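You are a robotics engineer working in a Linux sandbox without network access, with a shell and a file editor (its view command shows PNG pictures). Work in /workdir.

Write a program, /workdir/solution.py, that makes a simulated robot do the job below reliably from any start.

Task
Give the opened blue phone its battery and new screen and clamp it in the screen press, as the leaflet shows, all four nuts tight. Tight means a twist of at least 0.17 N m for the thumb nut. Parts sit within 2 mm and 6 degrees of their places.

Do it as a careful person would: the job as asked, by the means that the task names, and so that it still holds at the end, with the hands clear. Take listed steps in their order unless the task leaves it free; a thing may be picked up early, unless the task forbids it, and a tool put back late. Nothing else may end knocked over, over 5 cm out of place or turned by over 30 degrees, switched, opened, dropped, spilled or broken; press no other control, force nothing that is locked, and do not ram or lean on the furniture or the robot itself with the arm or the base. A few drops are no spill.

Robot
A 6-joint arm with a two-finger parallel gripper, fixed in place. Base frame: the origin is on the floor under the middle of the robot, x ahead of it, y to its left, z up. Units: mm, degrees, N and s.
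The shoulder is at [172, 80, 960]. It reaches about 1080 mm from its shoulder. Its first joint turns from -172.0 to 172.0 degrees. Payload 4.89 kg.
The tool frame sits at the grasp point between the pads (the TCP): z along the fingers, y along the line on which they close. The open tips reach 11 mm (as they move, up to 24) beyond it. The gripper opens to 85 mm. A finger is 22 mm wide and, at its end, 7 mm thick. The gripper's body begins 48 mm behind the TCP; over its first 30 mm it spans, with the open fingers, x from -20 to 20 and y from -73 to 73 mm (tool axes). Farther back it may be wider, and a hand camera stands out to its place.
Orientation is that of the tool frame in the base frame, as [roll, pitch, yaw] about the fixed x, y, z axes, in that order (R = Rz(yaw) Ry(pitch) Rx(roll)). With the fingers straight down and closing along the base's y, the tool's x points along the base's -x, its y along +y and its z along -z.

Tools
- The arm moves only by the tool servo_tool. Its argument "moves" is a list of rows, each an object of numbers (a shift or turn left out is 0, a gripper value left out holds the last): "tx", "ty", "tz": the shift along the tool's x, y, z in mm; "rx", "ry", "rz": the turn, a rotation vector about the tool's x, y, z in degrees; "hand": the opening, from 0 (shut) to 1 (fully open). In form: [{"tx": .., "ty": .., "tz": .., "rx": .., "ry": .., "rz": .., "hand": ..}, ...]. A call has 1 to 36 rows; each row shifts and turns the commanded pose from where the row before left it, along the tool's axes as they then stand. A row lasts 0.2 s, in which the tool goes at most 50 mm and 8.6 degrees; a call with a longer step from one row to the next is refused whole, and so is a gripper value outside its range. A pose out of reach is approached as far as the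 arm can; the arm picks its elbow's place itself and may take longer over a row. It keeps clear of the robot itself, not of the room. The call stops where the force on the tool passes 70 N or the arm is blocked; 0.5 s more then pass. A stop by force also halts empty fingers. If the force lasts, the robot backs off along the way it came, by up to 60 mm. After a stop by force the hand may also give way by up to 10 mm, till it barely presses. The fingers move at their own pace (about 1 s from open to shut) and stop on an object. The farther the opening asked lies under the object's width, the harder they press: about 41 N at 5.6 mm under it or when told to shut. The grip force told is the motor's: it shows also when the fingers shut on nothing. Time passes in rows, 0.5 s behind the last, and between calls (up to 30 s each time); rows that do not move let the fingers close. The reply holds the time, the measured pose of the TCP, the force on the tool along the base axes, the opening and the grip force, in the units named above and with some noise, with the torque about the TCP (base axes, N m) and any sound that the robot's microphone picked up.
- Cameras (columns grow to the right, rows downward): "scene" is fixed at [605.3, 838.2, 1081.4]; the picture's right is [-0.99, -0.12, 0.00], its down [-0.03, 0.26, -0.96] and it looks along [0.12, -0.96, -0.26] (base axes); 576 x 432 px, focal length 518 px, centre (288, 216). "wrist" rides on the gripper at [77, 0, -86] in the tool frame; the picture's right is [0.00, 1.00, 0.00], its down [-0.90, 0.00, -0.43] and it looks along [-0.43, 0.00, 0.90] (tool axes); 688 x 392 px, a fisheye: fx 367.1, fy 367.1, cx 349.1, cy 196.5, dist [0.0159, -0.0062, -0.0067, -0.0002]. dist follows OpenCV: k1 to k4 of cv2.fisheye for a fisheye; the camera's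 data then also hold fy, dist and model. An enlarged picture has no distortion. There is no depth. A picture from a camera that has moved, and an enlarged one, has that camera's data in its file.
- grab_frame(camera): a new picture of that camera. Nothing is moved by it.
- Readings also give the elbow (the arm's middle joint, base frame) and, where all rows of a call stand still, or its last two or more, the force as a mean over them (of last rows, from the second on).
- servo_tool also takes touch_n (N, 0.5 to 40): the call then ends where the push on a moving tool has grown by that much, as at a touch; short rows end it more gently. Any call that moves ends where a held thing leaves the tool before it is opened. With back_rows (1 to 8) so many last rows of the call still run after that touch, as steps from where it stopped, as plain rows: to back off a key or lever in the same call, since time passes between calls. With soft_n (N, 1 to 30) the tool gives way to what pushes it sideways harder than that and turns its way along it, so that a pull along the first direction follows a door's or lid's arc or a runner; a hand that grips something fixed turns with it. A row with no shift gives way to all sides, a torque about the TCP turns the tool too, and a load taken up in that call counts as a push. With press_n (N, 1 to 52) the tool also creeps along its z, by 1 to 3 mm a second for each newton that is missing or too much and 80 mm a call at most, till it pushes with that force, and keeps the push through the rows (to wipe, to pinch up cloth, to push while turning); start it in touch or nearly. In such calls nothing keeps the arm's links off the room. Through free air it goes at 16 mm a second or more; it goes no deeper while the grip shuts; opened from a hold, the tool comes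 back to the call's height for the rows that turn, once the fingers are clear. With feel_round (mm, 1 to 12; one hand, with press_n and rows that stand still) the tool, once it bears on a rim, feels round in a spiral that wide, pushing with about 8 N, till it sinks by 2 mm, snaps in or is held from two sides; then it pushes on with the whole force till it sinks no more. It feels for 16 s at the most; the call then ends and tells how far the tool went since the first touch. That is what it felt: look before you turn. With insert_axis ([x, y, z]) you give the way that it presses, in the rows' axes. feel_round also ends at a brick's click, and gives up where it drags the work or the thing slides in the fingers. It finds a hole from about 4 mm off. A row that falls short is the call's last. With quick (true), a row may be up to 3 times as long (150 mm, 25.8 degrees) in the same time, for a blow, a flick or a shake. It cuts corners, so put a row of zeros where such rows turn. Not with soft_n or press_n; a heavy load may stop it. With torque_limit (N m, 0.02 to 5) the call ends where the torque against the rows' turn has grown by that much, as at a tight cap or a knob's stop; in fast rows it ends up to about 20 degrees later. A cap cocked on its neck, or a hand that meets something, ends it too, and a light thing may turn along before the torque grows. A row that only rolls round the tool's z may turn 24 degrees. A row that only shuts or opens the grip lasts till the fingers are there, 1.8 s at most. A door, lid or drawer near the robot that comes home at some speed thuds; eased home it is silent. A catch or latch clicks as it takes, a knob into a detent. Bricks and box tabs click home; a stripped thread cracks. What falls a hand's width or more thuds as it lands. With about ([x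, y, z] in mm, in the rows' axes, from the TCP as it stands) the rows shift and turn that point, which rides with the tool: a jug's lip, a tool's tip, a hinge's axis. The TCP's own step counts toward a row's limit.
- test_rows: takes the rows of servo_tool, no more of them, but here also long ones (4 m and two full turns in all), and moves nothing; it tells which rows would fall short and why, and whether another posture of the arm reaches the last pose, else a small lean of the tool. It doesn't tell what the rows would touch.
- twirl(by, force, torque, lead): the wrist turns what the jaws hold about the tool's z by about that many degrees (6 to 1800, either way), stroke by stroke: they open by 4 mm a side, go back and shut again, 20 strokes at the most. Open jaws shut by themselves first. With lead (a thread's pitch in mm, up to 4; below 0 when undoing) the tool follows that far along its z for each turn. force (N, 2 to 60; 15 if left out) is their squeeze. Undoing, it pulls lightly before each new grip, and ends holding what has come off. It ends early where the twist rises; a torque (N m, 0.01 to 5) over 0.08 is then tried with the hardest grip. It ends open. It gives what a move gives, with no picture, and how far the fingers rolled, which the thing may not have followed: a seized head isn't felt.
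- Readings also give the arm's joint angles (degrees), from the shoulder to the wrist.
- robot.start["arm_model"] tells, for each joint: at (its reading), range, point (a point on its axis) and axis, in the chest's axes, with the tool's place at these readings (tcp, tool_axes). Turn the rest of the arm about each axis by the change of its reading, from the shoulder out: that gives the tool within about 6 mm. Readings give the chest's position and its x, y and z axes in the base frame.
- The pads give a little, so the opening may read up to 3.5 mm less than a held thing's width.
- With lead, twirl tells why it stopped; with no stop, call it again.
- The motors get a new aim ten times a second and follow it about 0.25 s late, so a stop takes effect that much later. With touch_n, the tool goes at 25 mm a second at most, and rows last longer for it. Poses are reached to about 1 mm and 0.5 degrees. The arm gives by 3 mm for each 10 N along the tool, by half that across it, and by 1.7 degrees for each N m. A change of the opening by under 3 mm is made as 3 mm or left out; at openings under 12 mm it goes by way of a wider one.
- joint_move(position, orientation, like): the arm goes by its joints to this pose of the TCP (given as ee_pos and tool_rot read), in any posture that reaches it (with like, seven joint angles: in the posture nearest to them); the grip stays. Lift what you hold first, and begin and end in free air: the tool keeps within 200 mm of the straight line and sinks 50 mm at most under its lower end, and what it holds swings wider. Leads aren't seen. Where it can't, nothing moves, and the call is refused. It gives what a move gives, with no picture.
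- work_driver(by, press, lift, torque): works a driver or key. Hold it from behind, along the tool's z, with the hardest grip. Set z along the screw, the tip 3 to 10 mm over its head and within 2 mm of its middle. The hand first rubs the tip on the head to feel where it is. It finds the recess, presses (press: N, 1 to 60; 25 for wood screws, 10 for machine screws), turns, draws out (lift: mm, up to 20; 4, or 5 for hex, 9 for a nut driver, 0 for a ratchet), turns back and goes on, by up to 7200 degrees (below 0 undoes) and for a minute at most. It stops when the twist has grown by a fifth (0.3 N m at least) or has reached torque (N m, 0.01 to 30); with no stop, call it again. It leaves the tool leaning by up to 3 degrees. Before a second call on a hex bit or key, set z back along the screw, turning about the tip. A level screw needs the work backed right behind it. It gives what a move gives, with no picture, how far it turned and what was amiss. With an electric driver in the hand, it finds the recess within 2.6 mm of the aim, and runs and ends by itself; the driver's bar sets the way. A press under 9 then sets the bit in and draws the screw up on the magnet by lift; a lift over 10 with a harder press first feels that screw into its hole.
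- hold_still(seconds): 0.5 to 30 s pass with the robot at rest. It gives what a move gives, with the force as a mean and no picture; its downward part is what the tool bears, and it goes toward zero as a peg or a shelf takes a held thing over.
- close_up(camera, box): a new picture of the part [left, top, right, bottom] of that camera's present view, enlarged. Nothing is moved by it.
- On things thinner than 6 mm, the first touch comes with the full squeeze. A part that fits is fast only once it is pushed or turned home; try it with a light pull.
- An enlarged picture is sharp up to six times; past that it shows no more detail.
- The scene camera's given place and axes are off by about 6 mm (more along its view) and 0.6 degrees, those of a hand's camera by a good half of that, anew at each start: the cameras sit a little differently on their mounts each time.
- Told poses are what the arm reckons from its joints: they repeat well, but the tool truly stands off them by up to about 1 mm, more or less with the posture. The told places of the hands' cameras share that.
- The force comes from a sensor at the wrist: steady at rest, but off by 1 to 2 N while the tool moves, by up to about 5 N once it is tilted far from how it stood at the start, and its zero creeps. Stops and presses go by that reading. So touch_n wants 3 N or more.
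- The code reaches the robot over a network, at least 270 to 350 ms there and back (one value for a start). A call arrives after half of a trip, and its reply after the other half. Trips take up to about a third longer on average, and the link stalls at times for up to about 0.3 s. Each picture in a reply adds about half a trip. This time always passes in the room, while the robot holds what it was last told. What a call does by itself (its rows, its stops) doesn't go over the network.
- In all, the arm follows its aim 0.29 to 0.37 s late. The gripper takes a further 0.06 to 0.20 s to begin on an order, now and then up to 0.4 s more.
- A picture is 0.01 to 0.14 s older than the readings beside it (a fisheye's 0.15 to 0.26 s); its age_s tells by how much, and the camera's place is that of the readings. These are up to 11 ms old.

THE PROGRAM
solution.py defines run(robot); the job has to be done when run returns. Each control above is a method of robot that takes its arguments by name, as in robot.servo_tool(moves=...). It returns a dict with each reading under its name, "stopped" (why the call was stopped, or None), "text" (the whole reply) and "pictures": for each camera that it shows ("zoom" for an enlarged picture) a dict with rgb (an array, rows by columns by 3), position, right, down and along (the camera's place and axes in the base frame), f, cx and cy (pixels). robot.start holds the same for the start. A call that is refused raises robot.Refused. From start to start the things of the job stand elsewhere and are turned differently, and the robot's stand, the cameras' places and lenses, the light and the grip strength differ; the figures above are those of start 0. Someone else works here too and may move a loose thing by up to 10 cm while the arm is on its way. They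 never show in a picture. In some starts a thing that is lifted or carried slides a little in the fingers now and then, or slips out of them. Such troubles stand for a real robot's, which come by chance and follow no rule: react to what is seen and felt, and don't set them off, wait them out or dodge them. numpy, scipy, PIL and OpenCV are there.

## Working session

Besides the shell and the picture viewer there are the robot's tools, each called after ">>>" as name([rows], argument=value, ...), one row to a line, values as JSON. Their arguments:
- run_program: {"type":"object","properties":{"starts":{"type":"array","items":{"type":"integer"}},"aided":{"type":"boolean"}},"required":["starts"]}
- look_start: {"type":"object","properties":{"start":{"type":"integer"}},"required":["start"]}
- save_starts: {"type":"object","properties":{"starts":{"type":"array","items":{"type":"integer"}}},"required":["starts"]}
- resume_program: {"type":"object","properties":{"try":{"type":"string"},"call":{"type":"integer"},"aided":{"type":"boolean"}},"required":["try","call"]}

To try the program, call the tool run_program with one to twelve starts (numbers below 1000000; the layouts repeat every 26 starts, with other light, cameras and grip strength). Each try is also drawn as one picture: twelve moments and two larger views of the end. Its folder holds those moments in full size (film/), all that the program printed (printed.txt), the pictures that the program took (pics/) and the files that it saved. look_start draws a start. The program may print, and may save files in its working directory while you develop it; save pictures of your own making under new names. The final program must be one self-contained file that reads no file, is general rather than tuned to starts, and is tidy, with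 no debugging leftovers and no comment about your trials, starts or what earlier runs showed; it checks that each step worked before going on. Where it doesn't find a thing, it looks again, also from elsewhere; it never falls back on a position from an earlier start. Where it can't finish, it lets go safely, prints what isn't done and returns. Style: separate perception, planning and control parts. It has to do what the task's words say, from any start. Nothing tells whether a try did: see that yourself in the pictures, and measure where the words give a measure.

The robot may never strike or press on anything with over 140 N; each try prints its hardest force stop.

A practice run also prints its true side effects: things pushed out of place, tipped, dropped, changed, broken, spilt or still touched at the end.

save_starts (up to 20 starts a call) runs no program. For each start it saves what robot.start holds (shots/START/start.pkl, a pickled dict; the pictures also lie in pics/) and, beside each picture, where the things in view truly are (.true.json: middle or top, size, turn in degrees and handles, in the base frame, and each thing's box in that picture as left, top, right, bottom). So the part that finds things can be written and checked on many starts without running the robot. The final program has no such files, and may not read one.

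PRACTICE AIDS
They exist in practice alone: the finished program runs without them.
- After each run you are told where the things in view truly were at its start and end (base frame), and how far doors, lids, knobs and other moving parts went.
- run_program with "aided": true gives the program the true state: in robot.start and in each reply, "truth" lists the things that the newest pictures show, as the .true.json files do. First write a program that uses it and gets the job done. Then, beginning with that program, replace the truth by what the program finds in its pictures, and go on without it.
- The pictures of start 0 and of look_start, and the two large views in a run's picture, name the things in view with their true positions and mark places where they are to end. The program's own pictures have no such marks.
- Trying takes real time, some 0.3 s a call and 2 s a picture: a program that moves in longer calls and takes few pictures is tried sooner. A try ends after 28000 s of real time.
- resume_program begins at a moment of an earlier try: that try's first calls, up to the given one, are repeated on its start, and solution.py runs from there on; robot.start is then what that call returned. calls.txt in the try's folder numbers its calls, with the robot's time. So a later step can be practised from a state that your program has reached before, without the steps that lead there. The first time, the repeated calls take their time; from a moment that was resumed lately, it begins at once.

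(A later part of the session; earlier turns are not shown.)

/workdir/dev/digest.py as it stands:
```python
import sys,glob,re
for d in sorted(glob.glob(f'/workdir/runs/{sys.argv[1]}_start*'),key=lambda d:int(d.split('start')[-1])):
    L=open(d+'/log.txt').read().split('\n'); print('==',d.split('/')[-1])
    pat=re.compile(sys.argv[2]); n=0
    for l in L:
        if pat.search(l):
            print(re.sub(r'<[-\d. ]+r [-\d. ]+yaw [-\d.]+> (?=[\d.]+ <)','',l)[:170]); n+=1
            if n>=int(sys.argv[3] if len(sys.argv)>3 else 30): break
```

```bash
cd /workdir; cat src/3_perception.py; python dev/digest.py 026 'TROUBLE|INJECT|plan rescue|plan shove|plan hook' 60 | cut -c1-150 | head -300
```

```text
# ======================================================================================
# Perception
# ======================================================================================

DIRECTIONS = 12
VIEW_ERROR = 0.25       # mm; how far views from different sides disagree
LYING = np.array([3, 3, 1.5, 0, 0, 3.0])   # how free a part is that lies flat: shifts, then turns


def tint_of(log):
    return log @ np.float32([[1, 0, 1 / 3], [-1, -1, 1 / 3], [0, 1, 1 / 3]])


class View:
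    """A picture of the wrist camera, with the hand's pose and opening when it was taken."""

    def __init__(self, picture, tool, opening, mount):
        self.rgb = np.ascontiguousarray(picture["rgb"])
        self.log = cv2.GaussianBlur(np.log(self.rgb.astype(np.float32) + 20), (0, 0), 0.8)
        self.f, self.dist = picture["f"], picture.get("dist")
        self.centre = np.array([picture["cx"], picture["cy"]])
        self.tool, self.opening, self.mount = tool, opening, mount

    @property
    def camera(self):
        return self.tool @ self.mount

    def pixels(self, points):
        """Where points in the camera's own frame appear."""
        radius = np.hypot(points[..., 0], points[..., 1]) + 1e-9
        if self.dist is None:
            scale = 1 / np.maximum(points[..., 2], 1e-3)
        else:
            angle = np.arctan2(radius, points[..., 2])
            scale = angle * np.polyval([*self.dist[::-1], 1], angle * angle) / radius
        return self.centre + self.f * points[..., :2] * scale[..., None] - 0.5

    def project(self, points):
        return self.pixels(self.camera.inv()(points))

    def contains(self, uv):
        return ((uv > 2) & (uv < np.array(self.rgb.shape[1::-1]) - 3)).all(-1)

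    def sample(self, uv, blur=0.0):
        uv = uv.astype(np.float32)
        log = cv2.GaussianBlur(self.log, (0, 0), blur) if blur > 1 else self.log
        return cv2.remap(log, uv[..., 0], uv[..., 1], cv2.INTER_LINEAR, borderMode=cv2.BORDER_REPLICATE)

    @cached_property
    def cast(self):
        """What the light and the camera add to every tint, judged by the mat."""
        tints = tint_of(self.log[::4, ::4]).reshape(-1, 3)
        level = np.percentile(tints[:, 2], 85)
        on_mat = (np.abs(tints - [*MAT_TINT, level]) < [0.14, 0.13, 0.3]).all(1)
        return np.r_[np.median(tints[on_mat, :2], 0) - MAT_TINT if on_mat.mean() > 0.05 else (0, 0), level]

    def likeness(self, log, colour):
        """How well samples of this picture have the colour (0 to 1)."""
        tints = tint_of(log) - self.cast.astype(np.float32)
        low, high = np.array(colour, np.float32).T
        return np.exp(-(((tints - np.clip(tints, low, high)) / np.float32([0.07, 0.07, 0.15])) ** 2).sum(-1))

    def shows(self, points, others):
        """Which points are in the picture and hidden neither by the hand nor by the others."""
        screens = (hand_solid(self.opening).at(self.tool) + others).grown([0.7, 0.7, 0])
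        return self.contains(self.project(points)) & ~screens.hide(points, self.camera.p)


def visible_edges(view, kind, pose, others):
    edges = kind.edges
    eye = pose.inv()(view.camera.p)
    rays = eye - edges[:, :3]
    wall_shown = (np.cross(edges[:, 3:6], UP) * rays).sum(1) / rays[:, 2]
    sliver = (edges[:, 7] == CREST) & (wall_shown > 0) & (wall_shown < 0.12)
    behind = kind.solid.grown([-0.15, -0.15, -0.8]).hide(edges[:, :3], eye)
    return edges[~sliver & ~behind & view.shows(pose(edges[:, :3]), others)]


def in_picture(view, edges, pose):
    """The pixels, half-length vectors and normals of edges whose frame has this pose in the camera's."""
    uv = view.pixels(pose(edges[:, :3]))
    along = view.pixels(pose(edges[:, :3] + edges[:, 3:6] * edges[:, 6:7])) - uv
    return uv, along, along[:, ::-1] * [-1, 1] / np.linalg.norm(along, axis=1)[:, None]


def edge_maps(log):
    """For each direction of the normal, how clearly an edge runs through each pixel (0 to 1)."""
    gx, gy = (cv2.Sobel(log, cv2.CV_32F, *order, scale=0.25) for order in ((1, 0), (0, 1)))
    xx, xy, yy = (gx * gx).sum(2), (gx * gy).sum(2), (gy * gy).sum(2)
    angles = np.arange(DIRECTIONS) * np.pi / DIRECTIONS
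    across = np.sqrt(np.abs([math.cos(a) ** 2 * xx + math.sin(2 * a) * xy + math.sin(a) ** 2 * yy for a in angles]))
    strength = np.maximum(across - 1.2 * np.roll(across, DIRECTIONS // 2, 0), 0)
    return strength / (strength + 0.1)


def direction_of(normals):
    return np.rint(np.arctan2(normals[..., 1], normals[..., 0]) * DIRECTIONS / np.pi).astype(int) % DIRECTIONS


def sweep(view, edges, pose, spans, steps=8):
    """The pose on a grid within the spans (shifts, then turns) whose edges suit the picture best."""
    local = view.camera.inv() @ pose
    uv, _, normals = in_picture(view, edges, local)
    free = np.nonzero(spans)[0]
    flow = np.array([(view.pixels(local.nudged(np.eye(6)[k] * 0.1)(edges[:, :3])) - uv) * 10 for k in free])
    grid = np.array(list(itertools.product(np.linspace(-1, 1, 2 * steps + 1), repeat=len(free))))
    stride = max(np.linalg.norm(f, axis=1).mean() * spans[k] for f, k in zip(flow, free)) / steps
    scale = min(1.0, 1.2 / stride)
    maps = edge_maps(cv2.resize(view.log, None, fx=scale, fy=scale, interpolation=cv2.INTER_AREA))
    moved = uv + np.tensordot(grid * spans[free], flow, 1)
    at = np.clip(((moved + 0.5) * scale).astype(int), 0, np.array(maps.shape[:0:-1]) - 1)
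    scores = maps[direction_of(normals), at[..., 1], at[..., 0]].mean(1) - 0.01 * (grid ** 2).sum(1)
    step = np.zeros(6)
    step[free] = grid[scores.argmax()] * spans[free]
    return pose.nudged(step)


def match_edges(view, edges, pose, reach_mm):
    """For each sample the best picture edge within reach: its pixel, normal, clearness and px per mm."""
    uv, along, normals = in_picture(view, edges, pose)
    per_mm = view.f / np.linalg.norm(pose(edges[:, :3]), axis=1)
    reach = np.maximum(reach_mm * per_mm, 2.0)
    offsets = np.arange(-int(reach.max()) - 3, int(reach.max()) + 4)
    across = uv[:, None] + offsets[:, None] * normals[:, None]
    profile = np.mean([view.sample(across + k * along[:, None]) for k in (-1, -0.5, 0, 0.5, 1)], 0)
    slope = np.linalg.norm(profile[:, 2:] - profile[:, :-2], axis=2)
    before, here, after, offsets = slope[:, :-2], slope[:, 1:-1], slope[:, 2:], offsets[2:-2]
    merit = (here >= before) * (here > after) * here / (here + 0.15) * np.exp(-1.4 * (offsets / reach[:, None]) ** 2)
    best = np.arange(len(uv)), merit.argmax(1)
    bend = np.minimum((before - 2 * here + after)[best], -1e-6)
    offset = offsets[best[1]] + np.clip(0.5 * (before - after)[best] / bend, -0.5, 0.5)
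    clearness = (merit[best] > 0) * here[best] ** 2 / (here[best] ** 2 + 0.06 ** 2)
    return uv + offset[:, None] * normals, normals, clearness, per_mm


def register(sightings, place, sigma, reaches):
    """Fit numbers x, with prior spread sigma, so that the model edges fall on the pictures' edges.

    A sighting is a view with edges; place(x) gives each one's pose in its camera's frame.
    Returns x and the share of the edges that were found in place.
    """
    free, x = np.nonzero(sigma)[0], np.zeros(len(sigma))
    for reach in reaches:
        matches = [match_edges(view, edges, pose, reach) for (view, edges), pose in zip(sightings, place(x))]
        clearness, per_mm = (np.concatenate([m[k] for m in matches]) for k in (2, 3))

        def misses(values):
            return np.concatenate([((view.pixels(pose(edges[:, :3])) - m[0]) * m[1]).sum(1)
                                   for (view, edges), pose, m in zip(sightings, place(values), matches)])

        first = miss = misses(x)
        jacobian = np.stack([(misses(x + np.eye(len(x))[k] * 0.01) - first) * 100 for k in free], 1)
        for _ in range(8):
            outlying = (miss / np.maximum(0.5 * reach * per_mm, 1.0)) ** 2
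            weight = clearness / (1 + outlying) ** 2 / (1 + (0.6 * per_mm) ** 2)
            step = -np.linalg.solve(jacobian.T @ (jacobian * weight[:, None]) + np.diag(sigma[free] ** -2.0),
                                    jacobian.T @ (weight * first) + x[free] / sigma[free] ** 2)
            miss = first + jacobian @ step
        x[free] += step
    return x, float((clearness * np.exp(-0.5 * (miss / np.maximum(0.35 * per_mm, 0.8)) ** 2)).mean())


def fit(view, kind, pose, others, sigma=LYING, spans=None):
    """The pose near the given one at which a part suits the picture, and how well it does (0 to 1)."""
    sigma = np.array(sigma, float) * [1, 1, 1, 1, 1, kind.period > 0]
    edges = visible_edges(view, kind, pose, others)
    if spans is not None and len(edges) >= 12:
        pose = sweep(view, edges, pose, np.array(spans, float) * (sigma > 0))
        edges = visible_edges(view, kind, pose, others)
    if len(edges) < 12:
        return pose, 0.0
    local = view.camera.inv() @ pose
    x, quality = register([(view, edges)], lambda x: [local.nudged(x)], sigma, (1.5, 1.0, 0.6, 0.6))
    return pose.nudged(x), quality


def rough_mount(views, base):
    """A first idea of the camera's mount and the base's pose: the shifts that reconcile views from several sides."""
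    places = []
    for view in views:
        pose = base
        for span in (16, 4):
            pose, _ = fit(view, BASE, pose, NOTHING, (5, 5, 5, 0, 0, 2), (span, span, span, 0, 0, 0))
        places.append(pose.p - base.p)
    system = np.vstack([np.c_[np.eye(3), -view.tool.R] for view in views] + [np.c_[np.zeros((3, 3)), np.eye(3) / 6]])
    x = np.linalg.lstsq(system, np.r_[np.ravel(places), 0, 0, 0], rcond=None)[0]
    return base.moved(x[:3]), views[0].mount.moved(x[3:])


def calibrate(base_views, finger_view, base, mount, height_sigma):
    """Fit the camera's mount and the pose of the base together."""
    for view in base_views:
        view.mount = mount
    seen = [(view, visible_edges(view, BASE, base, NOTHING)) for view in base_views]

    def place(x):
        to_camera = mount.nudged(x[6:]).inv()
        return [to_camera @ view.tool.inv() @ base.nudged(x) for view in base_views] + [to_camera]

    x, quality = register(seen + [(finger_view, finger_edges(finger_view.opening))], place,
                          np.array([5, 5, height_sigma, 0, 0, 3, 4, 4, 6, 0.5, 0.5, 0.5]), (2, 2, 1.5, 1, 0.6, 0.6))
    return base.nudged(x), mount.nudged(x[6:]), quality
== 026_start1
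[150s] TROUBLE Trouble('the end stop is no longer under the hand')
[231s] INJECT 1 end stop 2 [ 752.5 -354.7  857.8]
[231s] TROUBLE Trouble('the part slipped out of the fingers')
[311s] INJECT 2 end stop 10 [ 677.6 -215.6  857.2]
[311s] TROUBLE Trouble('the part slipped out of the fingers')
[427s] INJECT 3 end stop 3 [ 746.3 -479.3  856.4]
[427s] TROUBLE Trouble('the part slipped out of the fingers')
[548s] INJECT 4 thick pad 5 [ 749.1 -181.1  843.8]
[548s] TROUBLE Trouble('the part slipped out of the fingers')
[629s] INJECT 5 thick pad 6 [ 746.  -206.3  843.6]
[629s] TROUBLE Trouble('the part slipped out of the fingers')
[712s] plan rescue thick pad w 58.0 bite 7.5 slack 8 (-165.82250865342579, array([-14.77,  -0.  ,   0.  ])) (0.0, array([ 0.  ,  1.54, -0.  ])) <776.5
[829s] INJECT 6 opened phone 9 [ 745.5 -206.8  843.7]
[829s] TROUBLE Trouble('the part slipped out of the fingers')
[1022s] INJECT 7 new screen 10 [ 732.5 -180.3  843. ]
[1022s] TROUBLE Trouble('the part slipped out of the fingers')
[1073s] plan shove new screen [<617.86 -50.21 781.69 r 90.0 -155.9 yaw -120.00>, <652.50 -70.21 781.69 r 90.0 -155.9 yaw -120.00>]
[1319s] INJECT 8 clamp bar 9 [ 749.7 -288.4  845.1]
[1319s] TROUBLE Trouble('the part slipped out of the fingers')
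[1382s] INJECT 9 clamp bar 4 [ 755.6 -302.8  845. ]
[1382s] TROUBLE Trouble('the part slipped out of the fingers')
== 026_start2
[147s] INJECT 1 end stop 8 [ 904.2 -219.2  850.3]
[147s] TROUBLE Trouble('the part slipped out of the fingers')
[234s] plan rescue end stop w 70.0 bite 16 slack 8 (-159.9634624959109, array([-7.92,  7.95,  0.  ])) (-90.00000000000001, array([ 0.  , 12.52, -0.  ]
[340s] INJECT 2 thick pad 4 [815.5 -15.9 844.5]
[340s] TROUBLE Trouble('the part slipped out of the fingers')
[583s] INJECT 3 top pad 16 [782.  -90.4 844.2]
[583s] TROUBLE Trouble('the part slipped out of the fingers')
[650s] plan rescue top pad w 58.0 bite 10 slack 8 (172.16443329490815, array([ 0.05, -0.  ,  0.  ])) (0.0, array([ 0.  ,  6.95, -0.  ])) <778.43 50.48
[808s] INJECT 4 clamp bar 3 [ 879.6 -254.2  844.8]
[808s] TROUBLE Trouble('the part slipped out of the fingers')
[870s] INJECT 5 clamp bar 2 [ 933.3 -282.1  846. ]
[870s] TROUBLE Trouble('the part slipped out of the fingers')
[912s] plan hook <912.33 -311.10 770.39 r 28.5 177.7 yaw 161.80> (-18.2037852041381, array([0., 0., 0.])) <971.77 -271.99 752.19 r 0.0 0.0 yaw 21.74>
[978s] plan hook <977.98 -207.17 771.27 r 23.2 170.5 yaw 164.52> (-15.478810912740148, array([ 0., -8.,  0.])) <965.91 -278.92 752.19 r 0.0 0.0 yaw 90
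[1046s] plan rescue clamp bar w 16.0 bite 7.5 slack 8 (170.03647060915588, array([ 0.,  8., -0.])) (-59.999999999999986, array([ 0.,  8., -0.])) <908.
[1116s] INJECT 6 clamp bar 5 [ 845.8 -137.8  844.1]
[1116s] TROUBLE Trouble('the part slipped out of the fingers')
[1212s] INJECT 7 clamp bar 2 [ 713.7 -234.7  844.3]
[1212s] TROUBLE Trouble('the part slipped out of the fingers')
[1362s] TROUBLE Trouble('the nut does not run down its stud')
[1448s] TROUBLE Trouble('the nut does not run down its stud')
[1604s] INJECT 8 thumb nut 8 [749.9 -45.7 851.1]
[1604s] TROUBLE Trouble('the part slipped out of the fingers')
[1732s] TROUBLE Trouble('the nut does not run down its stud')
[1965s] INJECT 9 thumb nut 6 [ 783.2 -186.1  849.3]
[1965s] TROUBLE Trouble('the part slipped out of the fingers')
== 026_start4
[266s] TROUBLE Trouble('the part slipped out of the fingers')
[342s] plan rescue opened phone w 8.0 bite 16 slack 8 (-6.429788942251934, array([-26.1,   0. ,   0. ])) (-30.000000000000025, array([-36.,   0.,   0.
[452s] INJECT 1 flat battery 13 [644.  111.7 843.4]
[452s] TROUBLE Trouble('the part slipped out of the fingers')
[527s] plan rescue flat battery w 36.0 bite 7.5 slack 8 (107.98334189603007, array([-1.9, -8. ,  0. ])) (0.0, array([ 0.  ,  5.42, -0.  ])) <715.02 80
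[603s] INJECT 2 flat battery 3 [694.4  23.8 843.6]
[603s] TROUBLE Trouble('the part slipped out of the fingers')
[675s] INJECT 3 flat battery 5 [675.3 -32.  844.1]
[675s] TROUBLE Trouble('the part slipped out of the fingers')
[838s] INJECT 4 top pad 4 [613.8   6.6 843.7]
[838s] TROUBLE Trouble('the part slipped out of the fingers')
[966s] TROUBLE Trouble('the part slipped out of the fingers')
[1030s] INJECT 5 press plate 12 [655.2 -58.2 845.2]
[1030s] TROUBLE Trouble('the part slipped out of the fingers')
[1129s] INJECT 6 clamp bar 12 [623.9 -53.2 845.4]
[1129s] TROUBLE Trouble('the part slipped out of the fingers')
[1237s] INJECT 7 clamp bar 10 [687.6 -63.7 844.4]
[1237s] TROUBLE Trouble('the part slipped out of the fingers')
[1302s] plan rescue clamp bar w 16.0 bite 10 slack 8 (83.57103687697098, array([  1.74, -23.99,   0.  ])) (-30.00000000000003, array([ 0.  ,  4.62, -0
< truncated lines 273-317 >
...BLE Trouble('the part slipped out of the fingers')
[364s] plan rescue end stop w 16.0 bite 16 slack 8 (106.91044870071771, array([ 0.85,  0.  , -0.  ])) (-30.00000000000003, array([ 0.  ,  4.67, -0.  ]
[485s] INJECT 3 thick pad 5 [ 906.3 -119.1  844. ]
[485s] TROUBLE Trouble('the part slipped out of the fingers')
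[634s] INJECT 4 flat battery 3 [771.5 105.9 843.5]
[634s] TROUBLE Trouble('the part slipped out of the fingers')
[751s] INJECT 5 new screen 2 [772.8  47.4 843.3]
[751s] TROUBLE Trouble('the part slipped out of the fingers')
[827s] INJECT 6 new screen 8 [ 850.9 -110.4  843.6]
[827s] TROUBLE Trouble('the part slipped out of the fingers')
[877s] plan rescue new screen w 54.0 bite 5.5 slack 8 (177.5678012448885, array([ 0.08, -0.  ,  0.  ])) (0.0, array([ 0.  ,  4.33, -0.  ])) <859.57 -2
[953s] TROUBLE Trouble('the part slipped out of the fingers')
[1108s] INJECT 7 top pad 5 [785.5 -96.7 843.9]
[1108s] TROUBLE Trouble('the part slipped out of the fingers')
[1208s] INJECT 8 press plate 5 [930.9  30.4 843.6]
[1208s] TROUBLE Trouble('the part slipped out of the fingers')
[1272s] INJECT 9 press plate 3 [945.8  80.3 843.5]
[1272s] TROUBLE Trouble('the part slipped out of the fingers')
[1393s] plan hook <958.70 -405.83 771.80 r 174.3 -18.1 yaw -11.85> (168.14926567379172, array([ 0., 20., -0.])) <946.41 -338.58 752.29 r 0.0 0.0 yaw 9
[1484s] TROUBLE Trouble('the part slipped out of the fingers')
[1547s] plan rescue clamp bar w 10.0 bite 16 slack 8 (-9.966542470538002, array([  0.06, -40.  ,   0.  ])) (59.99999999999999, array([45.,  0.,  0.]))
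[1603s] plan rescue clamp bar w 10.0 bite 16 slack 8 (-152.73642039495144, array([-0.36, 48.  ,  0.  ])) (-120.00000000000001, array([-45.,   0.,   0.
[1958s] plan rescue thumb nut w 24.0 bite 10 slack 8 (-83.30059646215203, array([-0.74, -8.  ,  0.  ])) (-30.000000000000036, array([  0.  , -17.76,  
[1978s] TROUBLE Trouble('the part slipped out of the fingers')
[2019s] plan rescue thumb nut w 24.0 bite 10 slack 8 (89.95882369663718, array([ 0.25,  8.  , -0.  ])) (-90.00000000000001, array([ 0. , 17.8, -0. ]))
[2201s] TROUBLE Trouble('the part slipped out of the fingers')
[2241s] plan rescue thumb nut w 24.0 bite 5.5 slack 8 (-58.121747450918484, array([ -0.02, -24.  ,   0.  ])) (59.999999999999986, array([ 0., 59., -0.
[2294s] plan rescue thumb nut w 24.0 bite 10 slack 8 (59.33359587498761, array([ -0., -24.,   0.])) (59.99999999999999, array([ 0., 45., -0.])) <788.9
[2443s] TROUBLE Trouble('the nut does not run down its stud')
== 026_start9
[146s] INJECT 1 end stop 2 [ 946.4 -234.9  857.8]
[146s] TROUBLE Trouble('the part slipped out of the fingers')
[293s] INJECT 2 thick pad 13 [854.1 -95.3 844.6]
[293s] TROUBLE Trouble('the part slipped out of the fingers')
[372s] plan rescue thick pad w 58.0 bite 10 slack 8 (105.70177287043506, array([-8.19, -0.  ,  0.  ])) (0.0, array([  0.  , -33.35,   0.  ])) <918.16 
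[487s] INJECT 3 opened phone 3 [866.7 119.5 843.9]
[487s] TROUBLE Trouble('the part slipped out of the fingers')
[565s] INJECT 4 opened phone 15 [853.5 -94.2 844.3]
[565s] TROUBLE Trouble('the part slipped out of the fingers')
[645s] plan rescue opened phone w 58.0 bite 10 slack 6 (-106.40001464081266, array([ 2.29,  8.  , -0.  ])) (0.0, array([ 0.  , -9.95,  0.  ])) <896.48
[668s] INJECT 5 opened phone 15 [875.2  61.4 905.5]
[668s] TROUBLE Trouble('the part slipped out of the fingers')
[745s] plan rescue opened phone w 58.0 bite 2.8 slack 6 (0.9724270610399246, array([17.68, -0.  ,  0.  ])) (0.0, array([ 0.  ,  0.16, -0.  ])) <857.03
[798s] plan rescue opened phone w 58.0 bite 5.5 slack 8 (0.6529138722024094, array([  0.33, -40.  ,   0.  ])) (89.99999999999999, array([ 0., 59., -0.
[874s] INJECT 6 opened phone 6 [855.1 -14.4 843.9]
[874s] TROUBLE Trouble('the part slipped out of the fingers')
[1037s] INJECT 7 new screen 9 [799.4 -37.7 843.9]
[1037s] TROUBLE Trouble('the part slipped out of the fingers')
[1087s] plan shove new screen [<731.48 -75.94 767.19 r 46.6 173.9 yaw 150.00>, <766.48 -15.32 767.19 r 46.6 173.9 yaw 150.00>]
[1158s] plan shove new screen [<742.17 -2.52 767.19 r 68.9 166.3 yaw 135.00>, <770.45 25.76 767.19 r 68.9 166.3 yaw 135.00>]
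[1341s] INJECT 8 press plate 4 [903.5 246.3 844. ]
[1341s] TROUBLE Trouble('the part slipped out of the fingers')
[1528s] INJECT 9 clamp bar 12 [ 835.2 -176.8  845.1]
[1528s] TROUBLE Trouble('the part slipped out of the fingers')
[1571s] plan rescue clamp bar w 16.0 bite 10 slack 8 (117.62695329659186, array([ 0.63, -0.  ,  0.  ])) (-30.00000000000003, array([ 0.  ,  7.25, -0. 
[2090s] TROUBLE Trouble('the nut does not run down its stud')
== 026_start11
[165s] INJECT 1 end stop 8 [ 866.8 -329.3  848.8]
[165s] TROUBLE Trouble('the part slipped out of the fingers')
[252s] plan rescue end stop w 70.0 bite 16 slack 8 (120.76434704637963, array([ 0.28, 40.  , -0.  ])) (-30.00000000000003, array([  0., -38.,   0.])) 
[330s] INJECT 2 end stop 8 [ 907.1 -200.7  856.1]
[330s] TROUBLE Trouble('the part slipped out of the fingers')
[411s] plan rescue end stop w 70.0 bite 10 slack 8 (99.96366434739863, array([  0.07, -16.  ,   0.  ])) (-120.00000000000001, array([ 0., 59., -0.])) 
[497s] TROUBLE Trouble('the part slipped out of the fingers')
[560s] plan rescue end stop w 70.0 bite 16 slack 8 (-96.70367874502882, array([ -0.04, -16.  ,   0.  ])) (-120.00000000000001, array([ 0., 59., -0.]))
[613s] plan rescue end stop w 70.0 bite 16 slack 8 (-120.16024387637559, array([  0.18, -32.  ,   0.  ])) (-120.00000000000004, array([ 0.  , 57.97, -
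[727s] TROUBLE Trouble('the part slipped out of the fingers')
[786s] plan rescue thick pad w 58.0 bite 10 slack 8 (-15.357068690357572, array([ 0.27,  0.  , -0.  ])) (-90.00000000000001, array([ 0.  ,  8.45, -0. 
[895s] INJECT 3 opened phone 10 [896.8 -77.3 843.6]
[895s] TROUBLE Trouble('the part slipped out of the fingers')
[1012s] INJECT 4 flat battery 2 [741.9  82.2 843.8]
[1012s] TROUBLE Trouble('the part slipped out of the fingers')
[1152s] INJECT 5 new screen 12 [ 839.9 -200.2  843.9]
[1152s] TROUBLE Trouble('the part slipped out of the fingers')
[1230s] plan rescue new screen w 54.0 bite 4 slack 8 (176.79108987845424, array([ 9.57,  0.  , -0.  ])) (0.0, array([ 0.  ,  3.54, -0.  ])) <919.12 -4
[1314s] INJECT 6 new screen 26 [ 839.4 -200.3  843. ]
[1314s] TROUBLE Trouble('the part slipped out of the fingers')
[1388s] plan rescue new screen w 54.0 bite 5.5 slack 8 (4.686499905890939, array([-1.33, -8.  ,  0.  ])) (0.0, array([ 0.  , -0.29,  0.  ])) <919.24 -
[1451s] TROUBLE Trouble('the new screen is no longer under the hand')
[1671s] INJECT 7 press plate 6 [887.4 -60.  843. ]
[1671s] TROUBLE Trouble('the part slipped out of the fingers')
[1734s] INJECT 8 press plate 2 [912.9   9.7 844.3]
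[1734s] TROUBLE Trouble('the part slipped out of the fingers')
[1845s] INJECT 9 clamp bar 9 [ 871.4 -200.   843.9]
[1845s] TROUBLE Trouble('the part slipped out of the fingers')
[1909s] plan rescue clamp bar w 16.0 bite 10 slack 8 (81.56136851320605, array([  0.18, -24.  ,   0.  ])) (-30.000000000000036, array([ 0.  ,  3.16, -
[2188s] TROUBLE Trouble('the nut does not run down its stud')
== 026_start12
[136s] TROUBLE Trouble('the end stop is no longer under the hand')
[248s] INJECT 1 end stop 2 [ 859.9 -359.7  856.8]
[248s] TROUBLE Trouble('the part slipped out of the fingers')
[362s] INJECT 2 thick pad 5 [891.3 -91.4 843.7]
[362s] TROUBLE Trouble('the part slipped out of the fingers')
[475s] INJECT 3 opened phone 2 [959.  105.3 843.9]
[475s] TROUBLE Trouble('the part slipped out of the fingers')
[552s] INJECT 4 opened phone 3 [933.5  98.4 844.1]
[552s] TROUBLE Trouble('the part slipped out of the fingers')
[609s] plan hook <940.18 146.99 769.49 r 10.9 -179.7 yaw -173.06> (6.939033864222418, array([0., 0., 0.])) <1004.96 88.33 750.19 r 0.0 0.0 yaw -23.70>
[712s] plan hook <1023.62 -0.12 770.63 r -5.4 167.9 yaw -176.34> (3.6568964645467514, array([  0., -12.,   0.])) <1005.89 89.33 750.19 r -0.0 -0.0 yaw
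[793s] plan rescue opened phone w 58.0 bite 7.5 slack 8 (-173.9766668173678, array([ 0.,  8., -0.])) (-30.000000000000036, array([ 0.,  8., -0.])) <93
[914s] INJECT 5 flat battery 6 [812.8  80.7 843.6]
[914s] TROUBLE Trouble('the part slipped out of the fingers')
[1226s] plan rescue flat battery w 66.0 bite 16 slack 8 (59.789523092623625, array([ 0.45,  0.  , -0.  ])) (0.0, array([  0., -38.,   0.])) <907.43 14
[1342s] INJECT 6 new screen 6 [810.4  11.9 843.9]
[1342s] TROUBLE Trouble('the part slipped out of the fingers')
[1391s] plan shove new screen [<692.66 117.93 771.19 r 109.6 -142.8 yaw -105.00>, <731.30 107.58 771.19 r 109.6 -142.8 yaw -105.00>]
[1465s] plan shove new screen [<723.13 103.13 771.19 r 109.6 -142.8 yaw -105.00>, <790.74 85.01 771.19 r 109.6 -142.8 yaw -105.00>]
[1540s] plan rescue new screen w 54.0 bite 4 slack 8 (164.90786277929456, array([ 0.15,  0.  , -0.  ])) (-30.00000000000003, array([ 0.  ,  2.57, -0. 
[1747s] INJECT 7 press plate 12 [ 877.2 -116.4  844.4]
[1747s] TROUBLE Trouble('the part slipped out of the fingers')
[1811s] plan rescue press plate w 58.0 bite 5.5 slack 8 (-3.445114929271903, array([15.79, -0.  ,  0.  ])) (0.0, array([ 0.  , -0.14,  0.  ])) <879.62
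[1912s] INJECT 8 clamp bar 5 [ 824.9 -128.1  844.1]
[1912s] TROUBLE Trouble('the part slipped out of the fingers')
[2037s] INJECT 9 thumb nut 9 [ 905.4 -163.5  846.1]
[2037s] TROUBLE Trouble('the part slipped out of the fingers')
[2164s] TROUBLE Trouble('the nut does not run down its stud')
[2251s] TROUBLE Trouble('the nut does not run down its stud')
[2336s] TROUBLE Trouble('the nut does not run down its stud')
[2423s] TROUBLE Trouble('the nut does not run down its stud')
[2512s] TROUBLE Trouble('the nut does not run down its stud')
[2951s] TROUBLE Trouble('the nut does not run down its stud')
[3037s] TROUBLE Trouble('the nut does not run down its stud')
[3135s] TROUBLE Trouble('the nut does not run down its stud')
[3221s] TROUBLE Trouble('the nut does not run down its stud')
[3307s] TROUBLE Trouble('the nut does not run down its stud')
== 026_start14
[152s] INJECT 1 end stop 10 [ 862.6 -267.7  856.7]
[152s] TROUBLE Trouble('the part slipped out of the fingers')
[236s] INJECT 2 end stop 7 [ 887.  -176.3  857.4]
[236s] TROUBLE Trouble('the part slipped out of the fingers')
[319s] plan rescue end stop w 30.0 bite 10 slack 8 (-143.6070765549409, array([-0.18,  0.  ,  0.  ])) (59.99999999999999, array([ 0.  , -0.15,  0.  ])
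[369s] plan rescue end stop w 70.0 bite 16 slack 8 (-30.37155177077933, array([ -0.07, -32.  ,   0.  ])) (-120.00000000000004, array([ 0.  , 57.47, -0
[454s] INJECT 3 end stop 7 [ 891.  -192.1  857.8]
[454s] TROUBLE Trouble('the part slipped out of the fingers')
[541s] plan rescue end stop w 70.0 bite 10 slack 8 (-83.97982011161321, array([ -0.04, -16.  ,   0.  ])) (-120.00000000000001, array([ 0., 59., -0.]))
[566s] INJECT 4 end stop 16 [ 878.6 -317.4  863.8]
[566s] TROUBLE Trouble('the part slipped out of the fingers')
[655s] plan rescue end stop w 30.0 bite 10 slack 8 (118.36823743182133, array([ 0.64, -0.  ,  0.  ])) (-90.00000000000001, array([ 0.  , -0.39,  0.  ]
[715s] plan rescue end stop w 70.0 bite 16 slack 8 (-0.09683098883049543, array([  0.2, -40. ,   0. ])) (-120.00000000000004, array([ 0.  , 49.71, -0.
[878s] INJECT 5 opened phone 12 [ 823.8 -151.2  843.6]
[878s] TROUBLE Trouble('the part slipped out of the fingers')
[956s] plan rescue opened phone w 58.0 bite 5.5 slack 4 (-0.10629033491685831, array([  0.25, -40.  ,   0.  ])) (-90.00000000000001, array([ 0., 59., 
[1021s] plan rescue opened phone w 58.0 bite 10 slack 8 (90.40021627819587, array([ 0.29, 32.  , -0.  ])) (0.0, array([ 0.  , -1.66,  0.  ])) <859.89 
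[1313s] INJECT 6 press plate 2 [873.7 157.2 842.9]
[1313s] TROUBLE Trouble('the part slipped out of the fingers')
[1378s] INJECT 7 press plate 2 [873.  157.  843.2]
[1378s] TROUBLE Trouble('the part slipped out of the fingers')
[1504s] plan hook <1045.55 -349.46 769.58 r 164.6 -17.1 yaw -11.85> (168.14893985706235, array([ 0., 40., -0.])) <1005.77 -401.21 751.78 r -0.0 -0.0 y
[1671s] INJECT 8 thumb nut 9 [ 815.9 -235.1  845. ]
[1671s] TROUBLE Trouble('the part slipped out of the fingers')
== 026_start18
[106s] INJECT 1 end stop 3 [ 909.9 -226.6  857.1]
[106s] TROUBLE Trouble('the part slipped out of the fingers')
[189s] plan rescue end stop w 70.0 bite 16 slack 8 (94.14042709912385, array([ 0.09, -0.  ,  0.  ])) (-30.00000000000003, array([ 0.  , -1.93,  0.  ])
[245s] plan rescue end stop w 30.0 bite 10 slack 8 (-119.80602414134172, array([-0.1,  0. ,  0. ])) (59.999999999999986, array([ 0.  , -0.06,  0.  ]))
[295s] plan rescue end stop w 70.0 bite 16 slack 8 (-30.134119345875497, array([  0.03, -32.  ,   0.  ])) (-120.00000000000001, array([ 0.  , 57.22, -
[422s] INJECT 2 end stop 4 [ 927.  -315.9  856.3]
[422s] TROUBLE Trouble('the part slipped out of the fingers')
[508s] plan rescue end stop w 30.0 bite 16 slack 8 (117.11834045991453, array([ 0.35, 32.  , -0.  ])) (89.99999999999999, array([ 0.  , 31.85, -0.  ])
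[564s] plan rescue end stop w 70.0 bite 16 slack 8 (-0.21762413737544578, array([  0.25, -32.  ,   0.  ])) (-90.00000000000001, array([ 0.  , 58.19, -
[869s] INJECT 3 press plate 5 [924.  152.8 844.2]
[869s] TROUBLE Trouble('the part slipped out of the fingers')
[963s] INJECT 4 press plate 13 [ 900.1 -112.2  843.7]
[963s] TROUBLE Trouble('the part slipped out of the fingers')
[1008s] TROUBLE Trouble('there is no way to take the press plate')
[1066s] TROUBLE Trouble('there is no way to take the press plate')
[1122s] TROUBLE Trouble('there is no way to take the press plate')
[1179s] TROUBLE Trouble('there is no way to take the press plate')
[1236s] TROUBLE Trouble('there is no way to take the press plate')
[1294s] TROUBLE Trouble('there is no way to take the press plate')
[1352s] TROUBLE Trouble('there is no way to take the press plate')
[1408s] TROUBLE Trouble('there is no way to take the press plate')
[1466s] TROUBLE Trouble('there is no way to take the press plate')
[1523s] TROUBLE Trouble('there is no way to take the press plate')
[1581s] TROUBLE Trouble('there is no way to take the press plate')
[1639s] TROUBLE Trouble('there is no way to take the press plate')
[1694s] TROUBLE Trouble('there is no way to take the press plate')
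[1751s] TROUBLE Trouble('there is no way to take the press plate')
[1807s] TROUBLE Trouble('there is no way to take the press plate')
[1863s] TROUBLE Trouble('there is no way to take the press plate')
[1920s] TROUBLE Trouble('there is no way to take the press plate')
== 026_start22
[108s] INJECT 1 end stop 7 [ 847.2 -223.1  857.1]
[108s] TROUBLE Trouble('the part slipped out of the fingers')
[192s] plan rescue end stop w 16.0 bite 16 slack 8 (151.51653800391327, array([-7.7, -0. ,  0. ])) (-30.00000000000003, array([ 0. , 13.8, -0. ])) <84
[313s] INJECT 2 end stop 4 [ 895.7 -364.5  851. ]
[313s] TROUBLE Trouble('the part slipped out of the fingers')
```

```bash
cd /workdir; awk '/\[20[0-9][0-9]s\]|\[21[0-9][0-9]s\]|\[22[0-5][0-9]s\]/' runs/026_start12/log.txt | grep -v "see press base\|stock\|views" | cut -c1-230 | head -70
```

```text
[2001s] gripped 16.0 37.6 [ 0.  -0.7 -0.4]
[2006s] v237 see clamp bar <844.17 -114.20 828.28 r -0.1 -0.2 yaw -2.58> 0.94 <-0.10 0.38 -0.02 r -0.0 0.0 yaw 0.10>
[2008s] v238 see clamp bar <843.97 -114.38 823.96 r -0.2 -0.2 yaw -3.07> 0.94 <-0.00 0.02 -0.01 r -0.0 -0.0 yaw 0.00>
[2013s] down <0.10 0.30 0.05 r -0.0 0.2 yaw -0.02> [-1.1 -0.8  3.7]
[2018s] v239 see clamp bar <845.14 -115.13 799.32 r 0.2 -0.0 yaw -3.07> 0.95 <0.37 0.19 0.41 r 0.2 -0.0 yaw 0.13>
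[2018s] placed clamp bar <0.37 0.19 0.41 r 0.2 -0.0 yaw 0.13> 0.95
[2018s] v239 see clamp bar <845.14 -115.24 798.91 r 0.0 0.0 yaw -3.07> 0.94 <0.38 0.08 0.00 r 0.0 0.0 yaw 0.12>
[2022s] v240 see thumb nut <773.63 -294.52 756.22 r 0.0 0.0 yaw 0.00> 0.87 <-0.47 -1.51 0.03 r 0.0 0.0 yaw 0.00>
[2022s] free <-0.24 0.08 0.84 r 0.3 0.3 yaw 0.00> 0.88 1.0
[2022s] plan fit thumb nut (-45.00000000000002, array([0., 0., 0.])) [ 0.    0.   13.72] 8 0
[2029s] v241 see thumb nut <773.75 -294.43 756.26 r 0.0 0.0 yaw 0.00> 0.9 <0.11 0.08 0.04 r 0.0 0.0 yaw 0.00>
[2034s] gripped 23.5 37.6 [-0.5 -0.9 -0.4]
[2037s] INJECT 9 thumb nut 9 [ 905.4 -163.5  846.1]
[2037s] TROUBLE Trouble('the part slipped out of the fingers')
[2076s] located thumb nut [ 860.81 -208.48  762.19] 35 [(1.01, <861.02 -209.04 756.19 r 0.0 0.0 yaw 20.82>, 0), (1.01, <861.02 -209.04 756.19 r -0.0 -0.0 yaw -159.18>, 0)]
[2076s] plan fit thumb nut (-105.00000000000001, array([0., 0., 0.])) [ 0.    0.   13.72] 8 0
[2086s] v250 see thumb nut <861.07 -209.00 756.24 r 0.0 0.0 yaw 20.82> 0.93 <0.07 0.02 0.05 r 0.0 0.0 yaw 0.00>
[2090s] gripped 23.5 37.7 [-0.4 -0.7 -0.5]
[2094s] v251 see thumb nut <906.15 -163.84 832.17 r -0.1 -0.2 yaw 86.43> 0.88 <-0.11 -0.05 0.03 r -0.1 -0.0 yaw 0.00>
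[2096s] v252 see thumb nut <906.18 -162.77 828.08 r -0.1 -0.2 yaw 86.92> 0.88 <-0.04 -0.04 0.01 r 0.0 -0.0 yaw -0.00>
[2114s]   ! stopped in row 4: the force on the tool changed by as much as was asked; the commanded pose now lies on the row's line, as far along as the tool got
[2114s] down <-0.19 -0.23 0.11 r 0.4 0.1 yaw -0.02> [-0.2 -0.9 -0.3]
[2115s]   ! stopped in row 3: the torque grew by the amount asked; the commanded pose is now the measured one
[2115s] stroke 166.66 stopped in row 3: the torque grew by the amount asked; the commanded pose is now the measured one [-0.3 -1.7  0.1] -0.01 [-0.14 -0.3   0.46]
[2120s] v253 see thumb nut <905.36 -163.43 813.27 r 0.0 0.0 yaw 86.76> 0.3 <-0.15 0.24 -0.07 r 0.0 -0.0 yaw -0.00>
[2120s] placed thumb nut <-0.15 0.24 -0.07 r 0.0 -0.0 yaw -0.00> 0.3
[2137s] located thumb nut [ 905.36 -163.43  762.19] 35 [(0.96, <905.78 -163.29 819.53 r 0.0 0.0 yaw 14.69>, 0), (0.96, <905.78 -163.29 819.53 r -0.0 -0.0 yaw -165.31>, 0)]
[2143s] in place? <-0.29 -0.12 6.26 r 0.0 0.0 yaw 107.92>
[2154s] down <-0.13 -0.03 -0.94 r 0.3 0.1 yaw 0.00> [-1.7 -1.1  5. ]
[2158s]   ! stopped in row 13: the torque grew by the amount asked; the commanded pose is now the measured one
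[2158s] stroke 324.96 stopped in row 13: the torque grew by the amount asked; the commanded pose is now the measured one [ 0.2 -1.3  0. ] -0.02 [0.12 0.28 0.2 ]
[2164s] v258 see thumb nut <905.59 -163.18 813.32 r 0.0 -0.0 yaw -93.23> 0.22 <0.04 0.04 0.01 r 0.0 -0.0 yaw -0.00>
[2164s] placed thumb nut <0.04 0.04 0.01 r 0.0 -0.0 yaw -0.00> 0.22
[2164s] TROUBLE Trouble('the nut does not run down its stud')
[2203s] located thumb nut [ 905.78 -163.29  762.19] 110 [(0.82, <905.82 -163.21 818.54 r 0.0 0.0 yaw -60.53>, 0), (0.82, <905.82 -163.21 818.54 r 0.0 0.0 yaw 119.47>, 0)]
[2224s] located thumb nut [ 905.82 -163.21  762.19] 35 [(0.96, <905.77 -163.24 818.82 r 0.0 0.0 yaw -60.53>, 0), (0.96, <905.77 -163.24 818.82 r 0.0 0.0 yaw 119.47>, 0)]
[2231s] in place? <-0.08 -0.11 5.53 r 0.0 0.0 yaw 32.72>
[2242s] down <0.20 -0.06 0.14 r -0.1 0.1 yaw 0.02> [-1.2 -1.2  3.2]
[2245s]   ! stopped in row 9: the torque grew by the amount asked; the commanded pose is now the measured one
[2245s] stroke 324.95 stopped in row 9: the torque grew by the amount asked; the commanded pose is now the measured one [ 0.  -1.6 -0.6] 0.03 [-0.28 -0.08  0.3 ]
[2251s] v271 see thumb nut <905.46 -163.49 812.96 r -0.1 -0.1 yaw -93.23> 0.31 <0.19 -0.33 -0.40 r -0.0 -0.1 yaw 0.00>
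[2251s] placed thumb nut <0.19 -0.33 -0.40 r -0.0 -0.1 yaw 0.00> 0.31
[2251s] TROUBLE Trouble('the nut does not run down its stud')
```

```bash
cd /workdir; grep -n -A32 "def spin_down" src_v24/7*.py | head -80; grep -n -B2 -A12 "def roll" src_v24/6*.py; grep -h "stroke" runs/024_start40/log.txt | head -20
```

```text
360:    def spin_down(self, nut, travel):
361-        """Run the nut in the fingers down its thread in long strokes; stops early if it binds."""
362-        arm, self.held = self.arm, None
363-        spot = np.r_[nut.pose.p[:2], arm.pose.p[2]]
364-        left = 360.0 * travel / THREAD_PITCH
365-        while True:
366-            stroke = np.clip(165 - self.reach.solve(arm.aim)[2], 0, left)
367-            spot = spot - UP * THREAD_PITCH * stroke / 360
368-            bound = arm.roll(stroke, spot, torque_limit=0.12)
369-            log("stroke", stroke, bound, arm.force, arm.twist, arm.pose.p - spot)
370-            arm.jaws(NUT.width + 7)
371-            left -= stroke
372-            if bound or left < 5:
373-                return
374-            arm.aim = Pose(arm.pose.p, arm.aim.R)
375-            arm.roll(-min(330, 30 * math.ceil(left / 30), 165 + self.reach.solve(arm.aim)[2]), spot)
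376-            if not arm.grip(NUT.width, 5.6):
377-                raise Trouble("the nut is no longer on its stud")
378-
379-    def turn_nut(self, nut, wanted, last_twist):
380-        """Turn a nut on a little, in steps that shrink as it nears the wanted twist; returns the twist and angle."""
381-        arm = self.arm
382-        self.reach_for_nut(nut, -60)
383-        unloaded = arm.twist
384-        if not arm.grip(NUT.width):
385-            raise Trouble("the nut is no longer on its stud")
386-        twist = angle = 0.0
387-        while twist < wanted and angle < 33:
388-            step = float(np.clip((wanted - max(twist, last_twist)) / 0.012, 4, 18))
389-            arm.roll(step, arm.aim.p)
390-            twist, angle = max(twist, arm.twist - unloaded), angle + step
391-            log("  turn", step, arm.twist - unloaded, arm.force)
392-        log("turned", angle, twist, arm.squeeze)
88-        return self.follow(self.route(goals, 2.5), rest=0, touch_n=force) is not None
89-
90:    def roll(self, angle, end, pace=22.0, **options):
91-        """Turn about the tool's own axis, clockwise from above, while the TCP goes to `end`."""
92-        n = max(1, math.ceil(abs(angle) / pace))
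93-        spin, start = spin_and_lean(self.aim)[0], self.aim.p
94-        return self.follow([hand_pose(start + (end - start) * k / n, spin - angle * k / n) for k in range(1, n + 1)],
95-                           rest=0, **options)
96-
97-    def jaws(self, opening):
98-        self.holding = None
99-        self.send([{"hand": float(np.clip(opening / FULL_OPENING, 0, 1))}])
100-
101-    def grip(self, width, under=FULL_OPENING):
102-        """Shut on a thing of this width, asking for so much less; returns whether it is between the fingers."""
[601s] stroke 173.31 None [ 2.2 -2.2 -0.2] 0.02 [ 0.13 -0.07 -0.02]
[612s] stroke 330.01 None [-2.3 -1.6  3. ] 0.01 [-0.67  0.33 -0.2 ]
[623s] stroke 329.96 None [-0.2 -0.7  0.7] 0.02 [-0.37 -0.17  0.31]
[635s] stroke 329.97 None [-0.3  0.4  2.9] 0.02 [-0.27  0.13 -0.07]
[646s] stroke 329.99 None [-0.2 -0.3  2.8] 0.03 [-0.17 -0.07 -0.15]
[657s] stroke 329.97 None [ 0.  -0.4  2.8] 0.02 [-0.37  0.13  0.16]
[668s] stroke 282.8 None [-2.  -2.2  2.8] 0.03 [-0.27 -0.07  0.25]
[711s] stroke 168.58 None [ 4.3 -0.3 -1. ] 0.02 [ 0.43 -0.    0.17]
[724s] stroke 329.96 None [ 0.5 -0.2  2.6] 0.01 [ 0.03 -0.    0.48]
[735s] stroke 329.87 None [0.1 0.  2.7] 0.01 [-0.07  0.2   0.7 ]
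[746s] stroke 330.04 None [0.2 0.3 2.8] 0.01 [-0.17 -0.    0.32]
[758s] stroke 329.89 None [-0.2 -0.2  2.8] 0.02 [-0.17  0.1  -0.47]
[769s] stroke 330.02 None [0.1 0.1 0. ] 0.02 [-0.27 -0.   -0.05]
[780s] stroke 287.64 None [0.3 0.5 2.7] 0.02 [-0.07 -0.    0.05]
[846s] stroke 167.1 None [ 2.3  1.3 -0.4] 0.02 [ 0.37  0.38 -0.04]
[858s] stroke 330.0 None [1.5 1.9 1.6] 0.02 [ 0.17  0.28 -0.02]
[869s] stroke 329.96 None [2.2 1.7 0.3] 0.02 [0.27 0.68 0.5 ]
[880s] stroke 329.93 None [1.9 2.2 2.1] 0.03 [-0.23  0.58  0.51]
[892s] stroke 329.91 None [1.5 1.9 1.8] 0.02 [ 0.17  0.48 -0.07]
[904s] stroke 329.89 None [-1.1  3.4  2.8] 0.01 [-0.83  0.58  0.25]
```

```bash
cd /workdir; grep -l "refused" runs/*/log.txt | head; grep -h "refused" runs/*/log.txt | cut -c1-330 | sort | uniq | head; grep -c "torque grew" runs/02[3456]*/log.txt | grep -v ":0"; cat runs/026_start12/calls.txt | sed -n 1,3p | cut -c1-600
```

```text
runs/024_start47/log.txt
[703s] TROUBLE Trouble('a move was refused: row 1 steps farther than a row can; nothing moved')
runs/023_start26/log.txt:8
runs/023_start41/log.txt:8
runs/026_start1/log.txt:12
runs/026_start11/log.txt:14
runs/026_start12/log.txt:36
runs/026_start14/log.txt:4
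runs/026_start2/log.txt:18
runs/026_start22/log.txt:14
runs/026_start24/log.txt:24
runs/026_start4/log.txt:8
runs/026_start6/log.txt:4
runs/026_start8/log.txt:12
runs/026_start9/log.txt:14
1 1.4 s servo_tool
2 5.4 s servo_tool
3 5.7 s grab_frame
```

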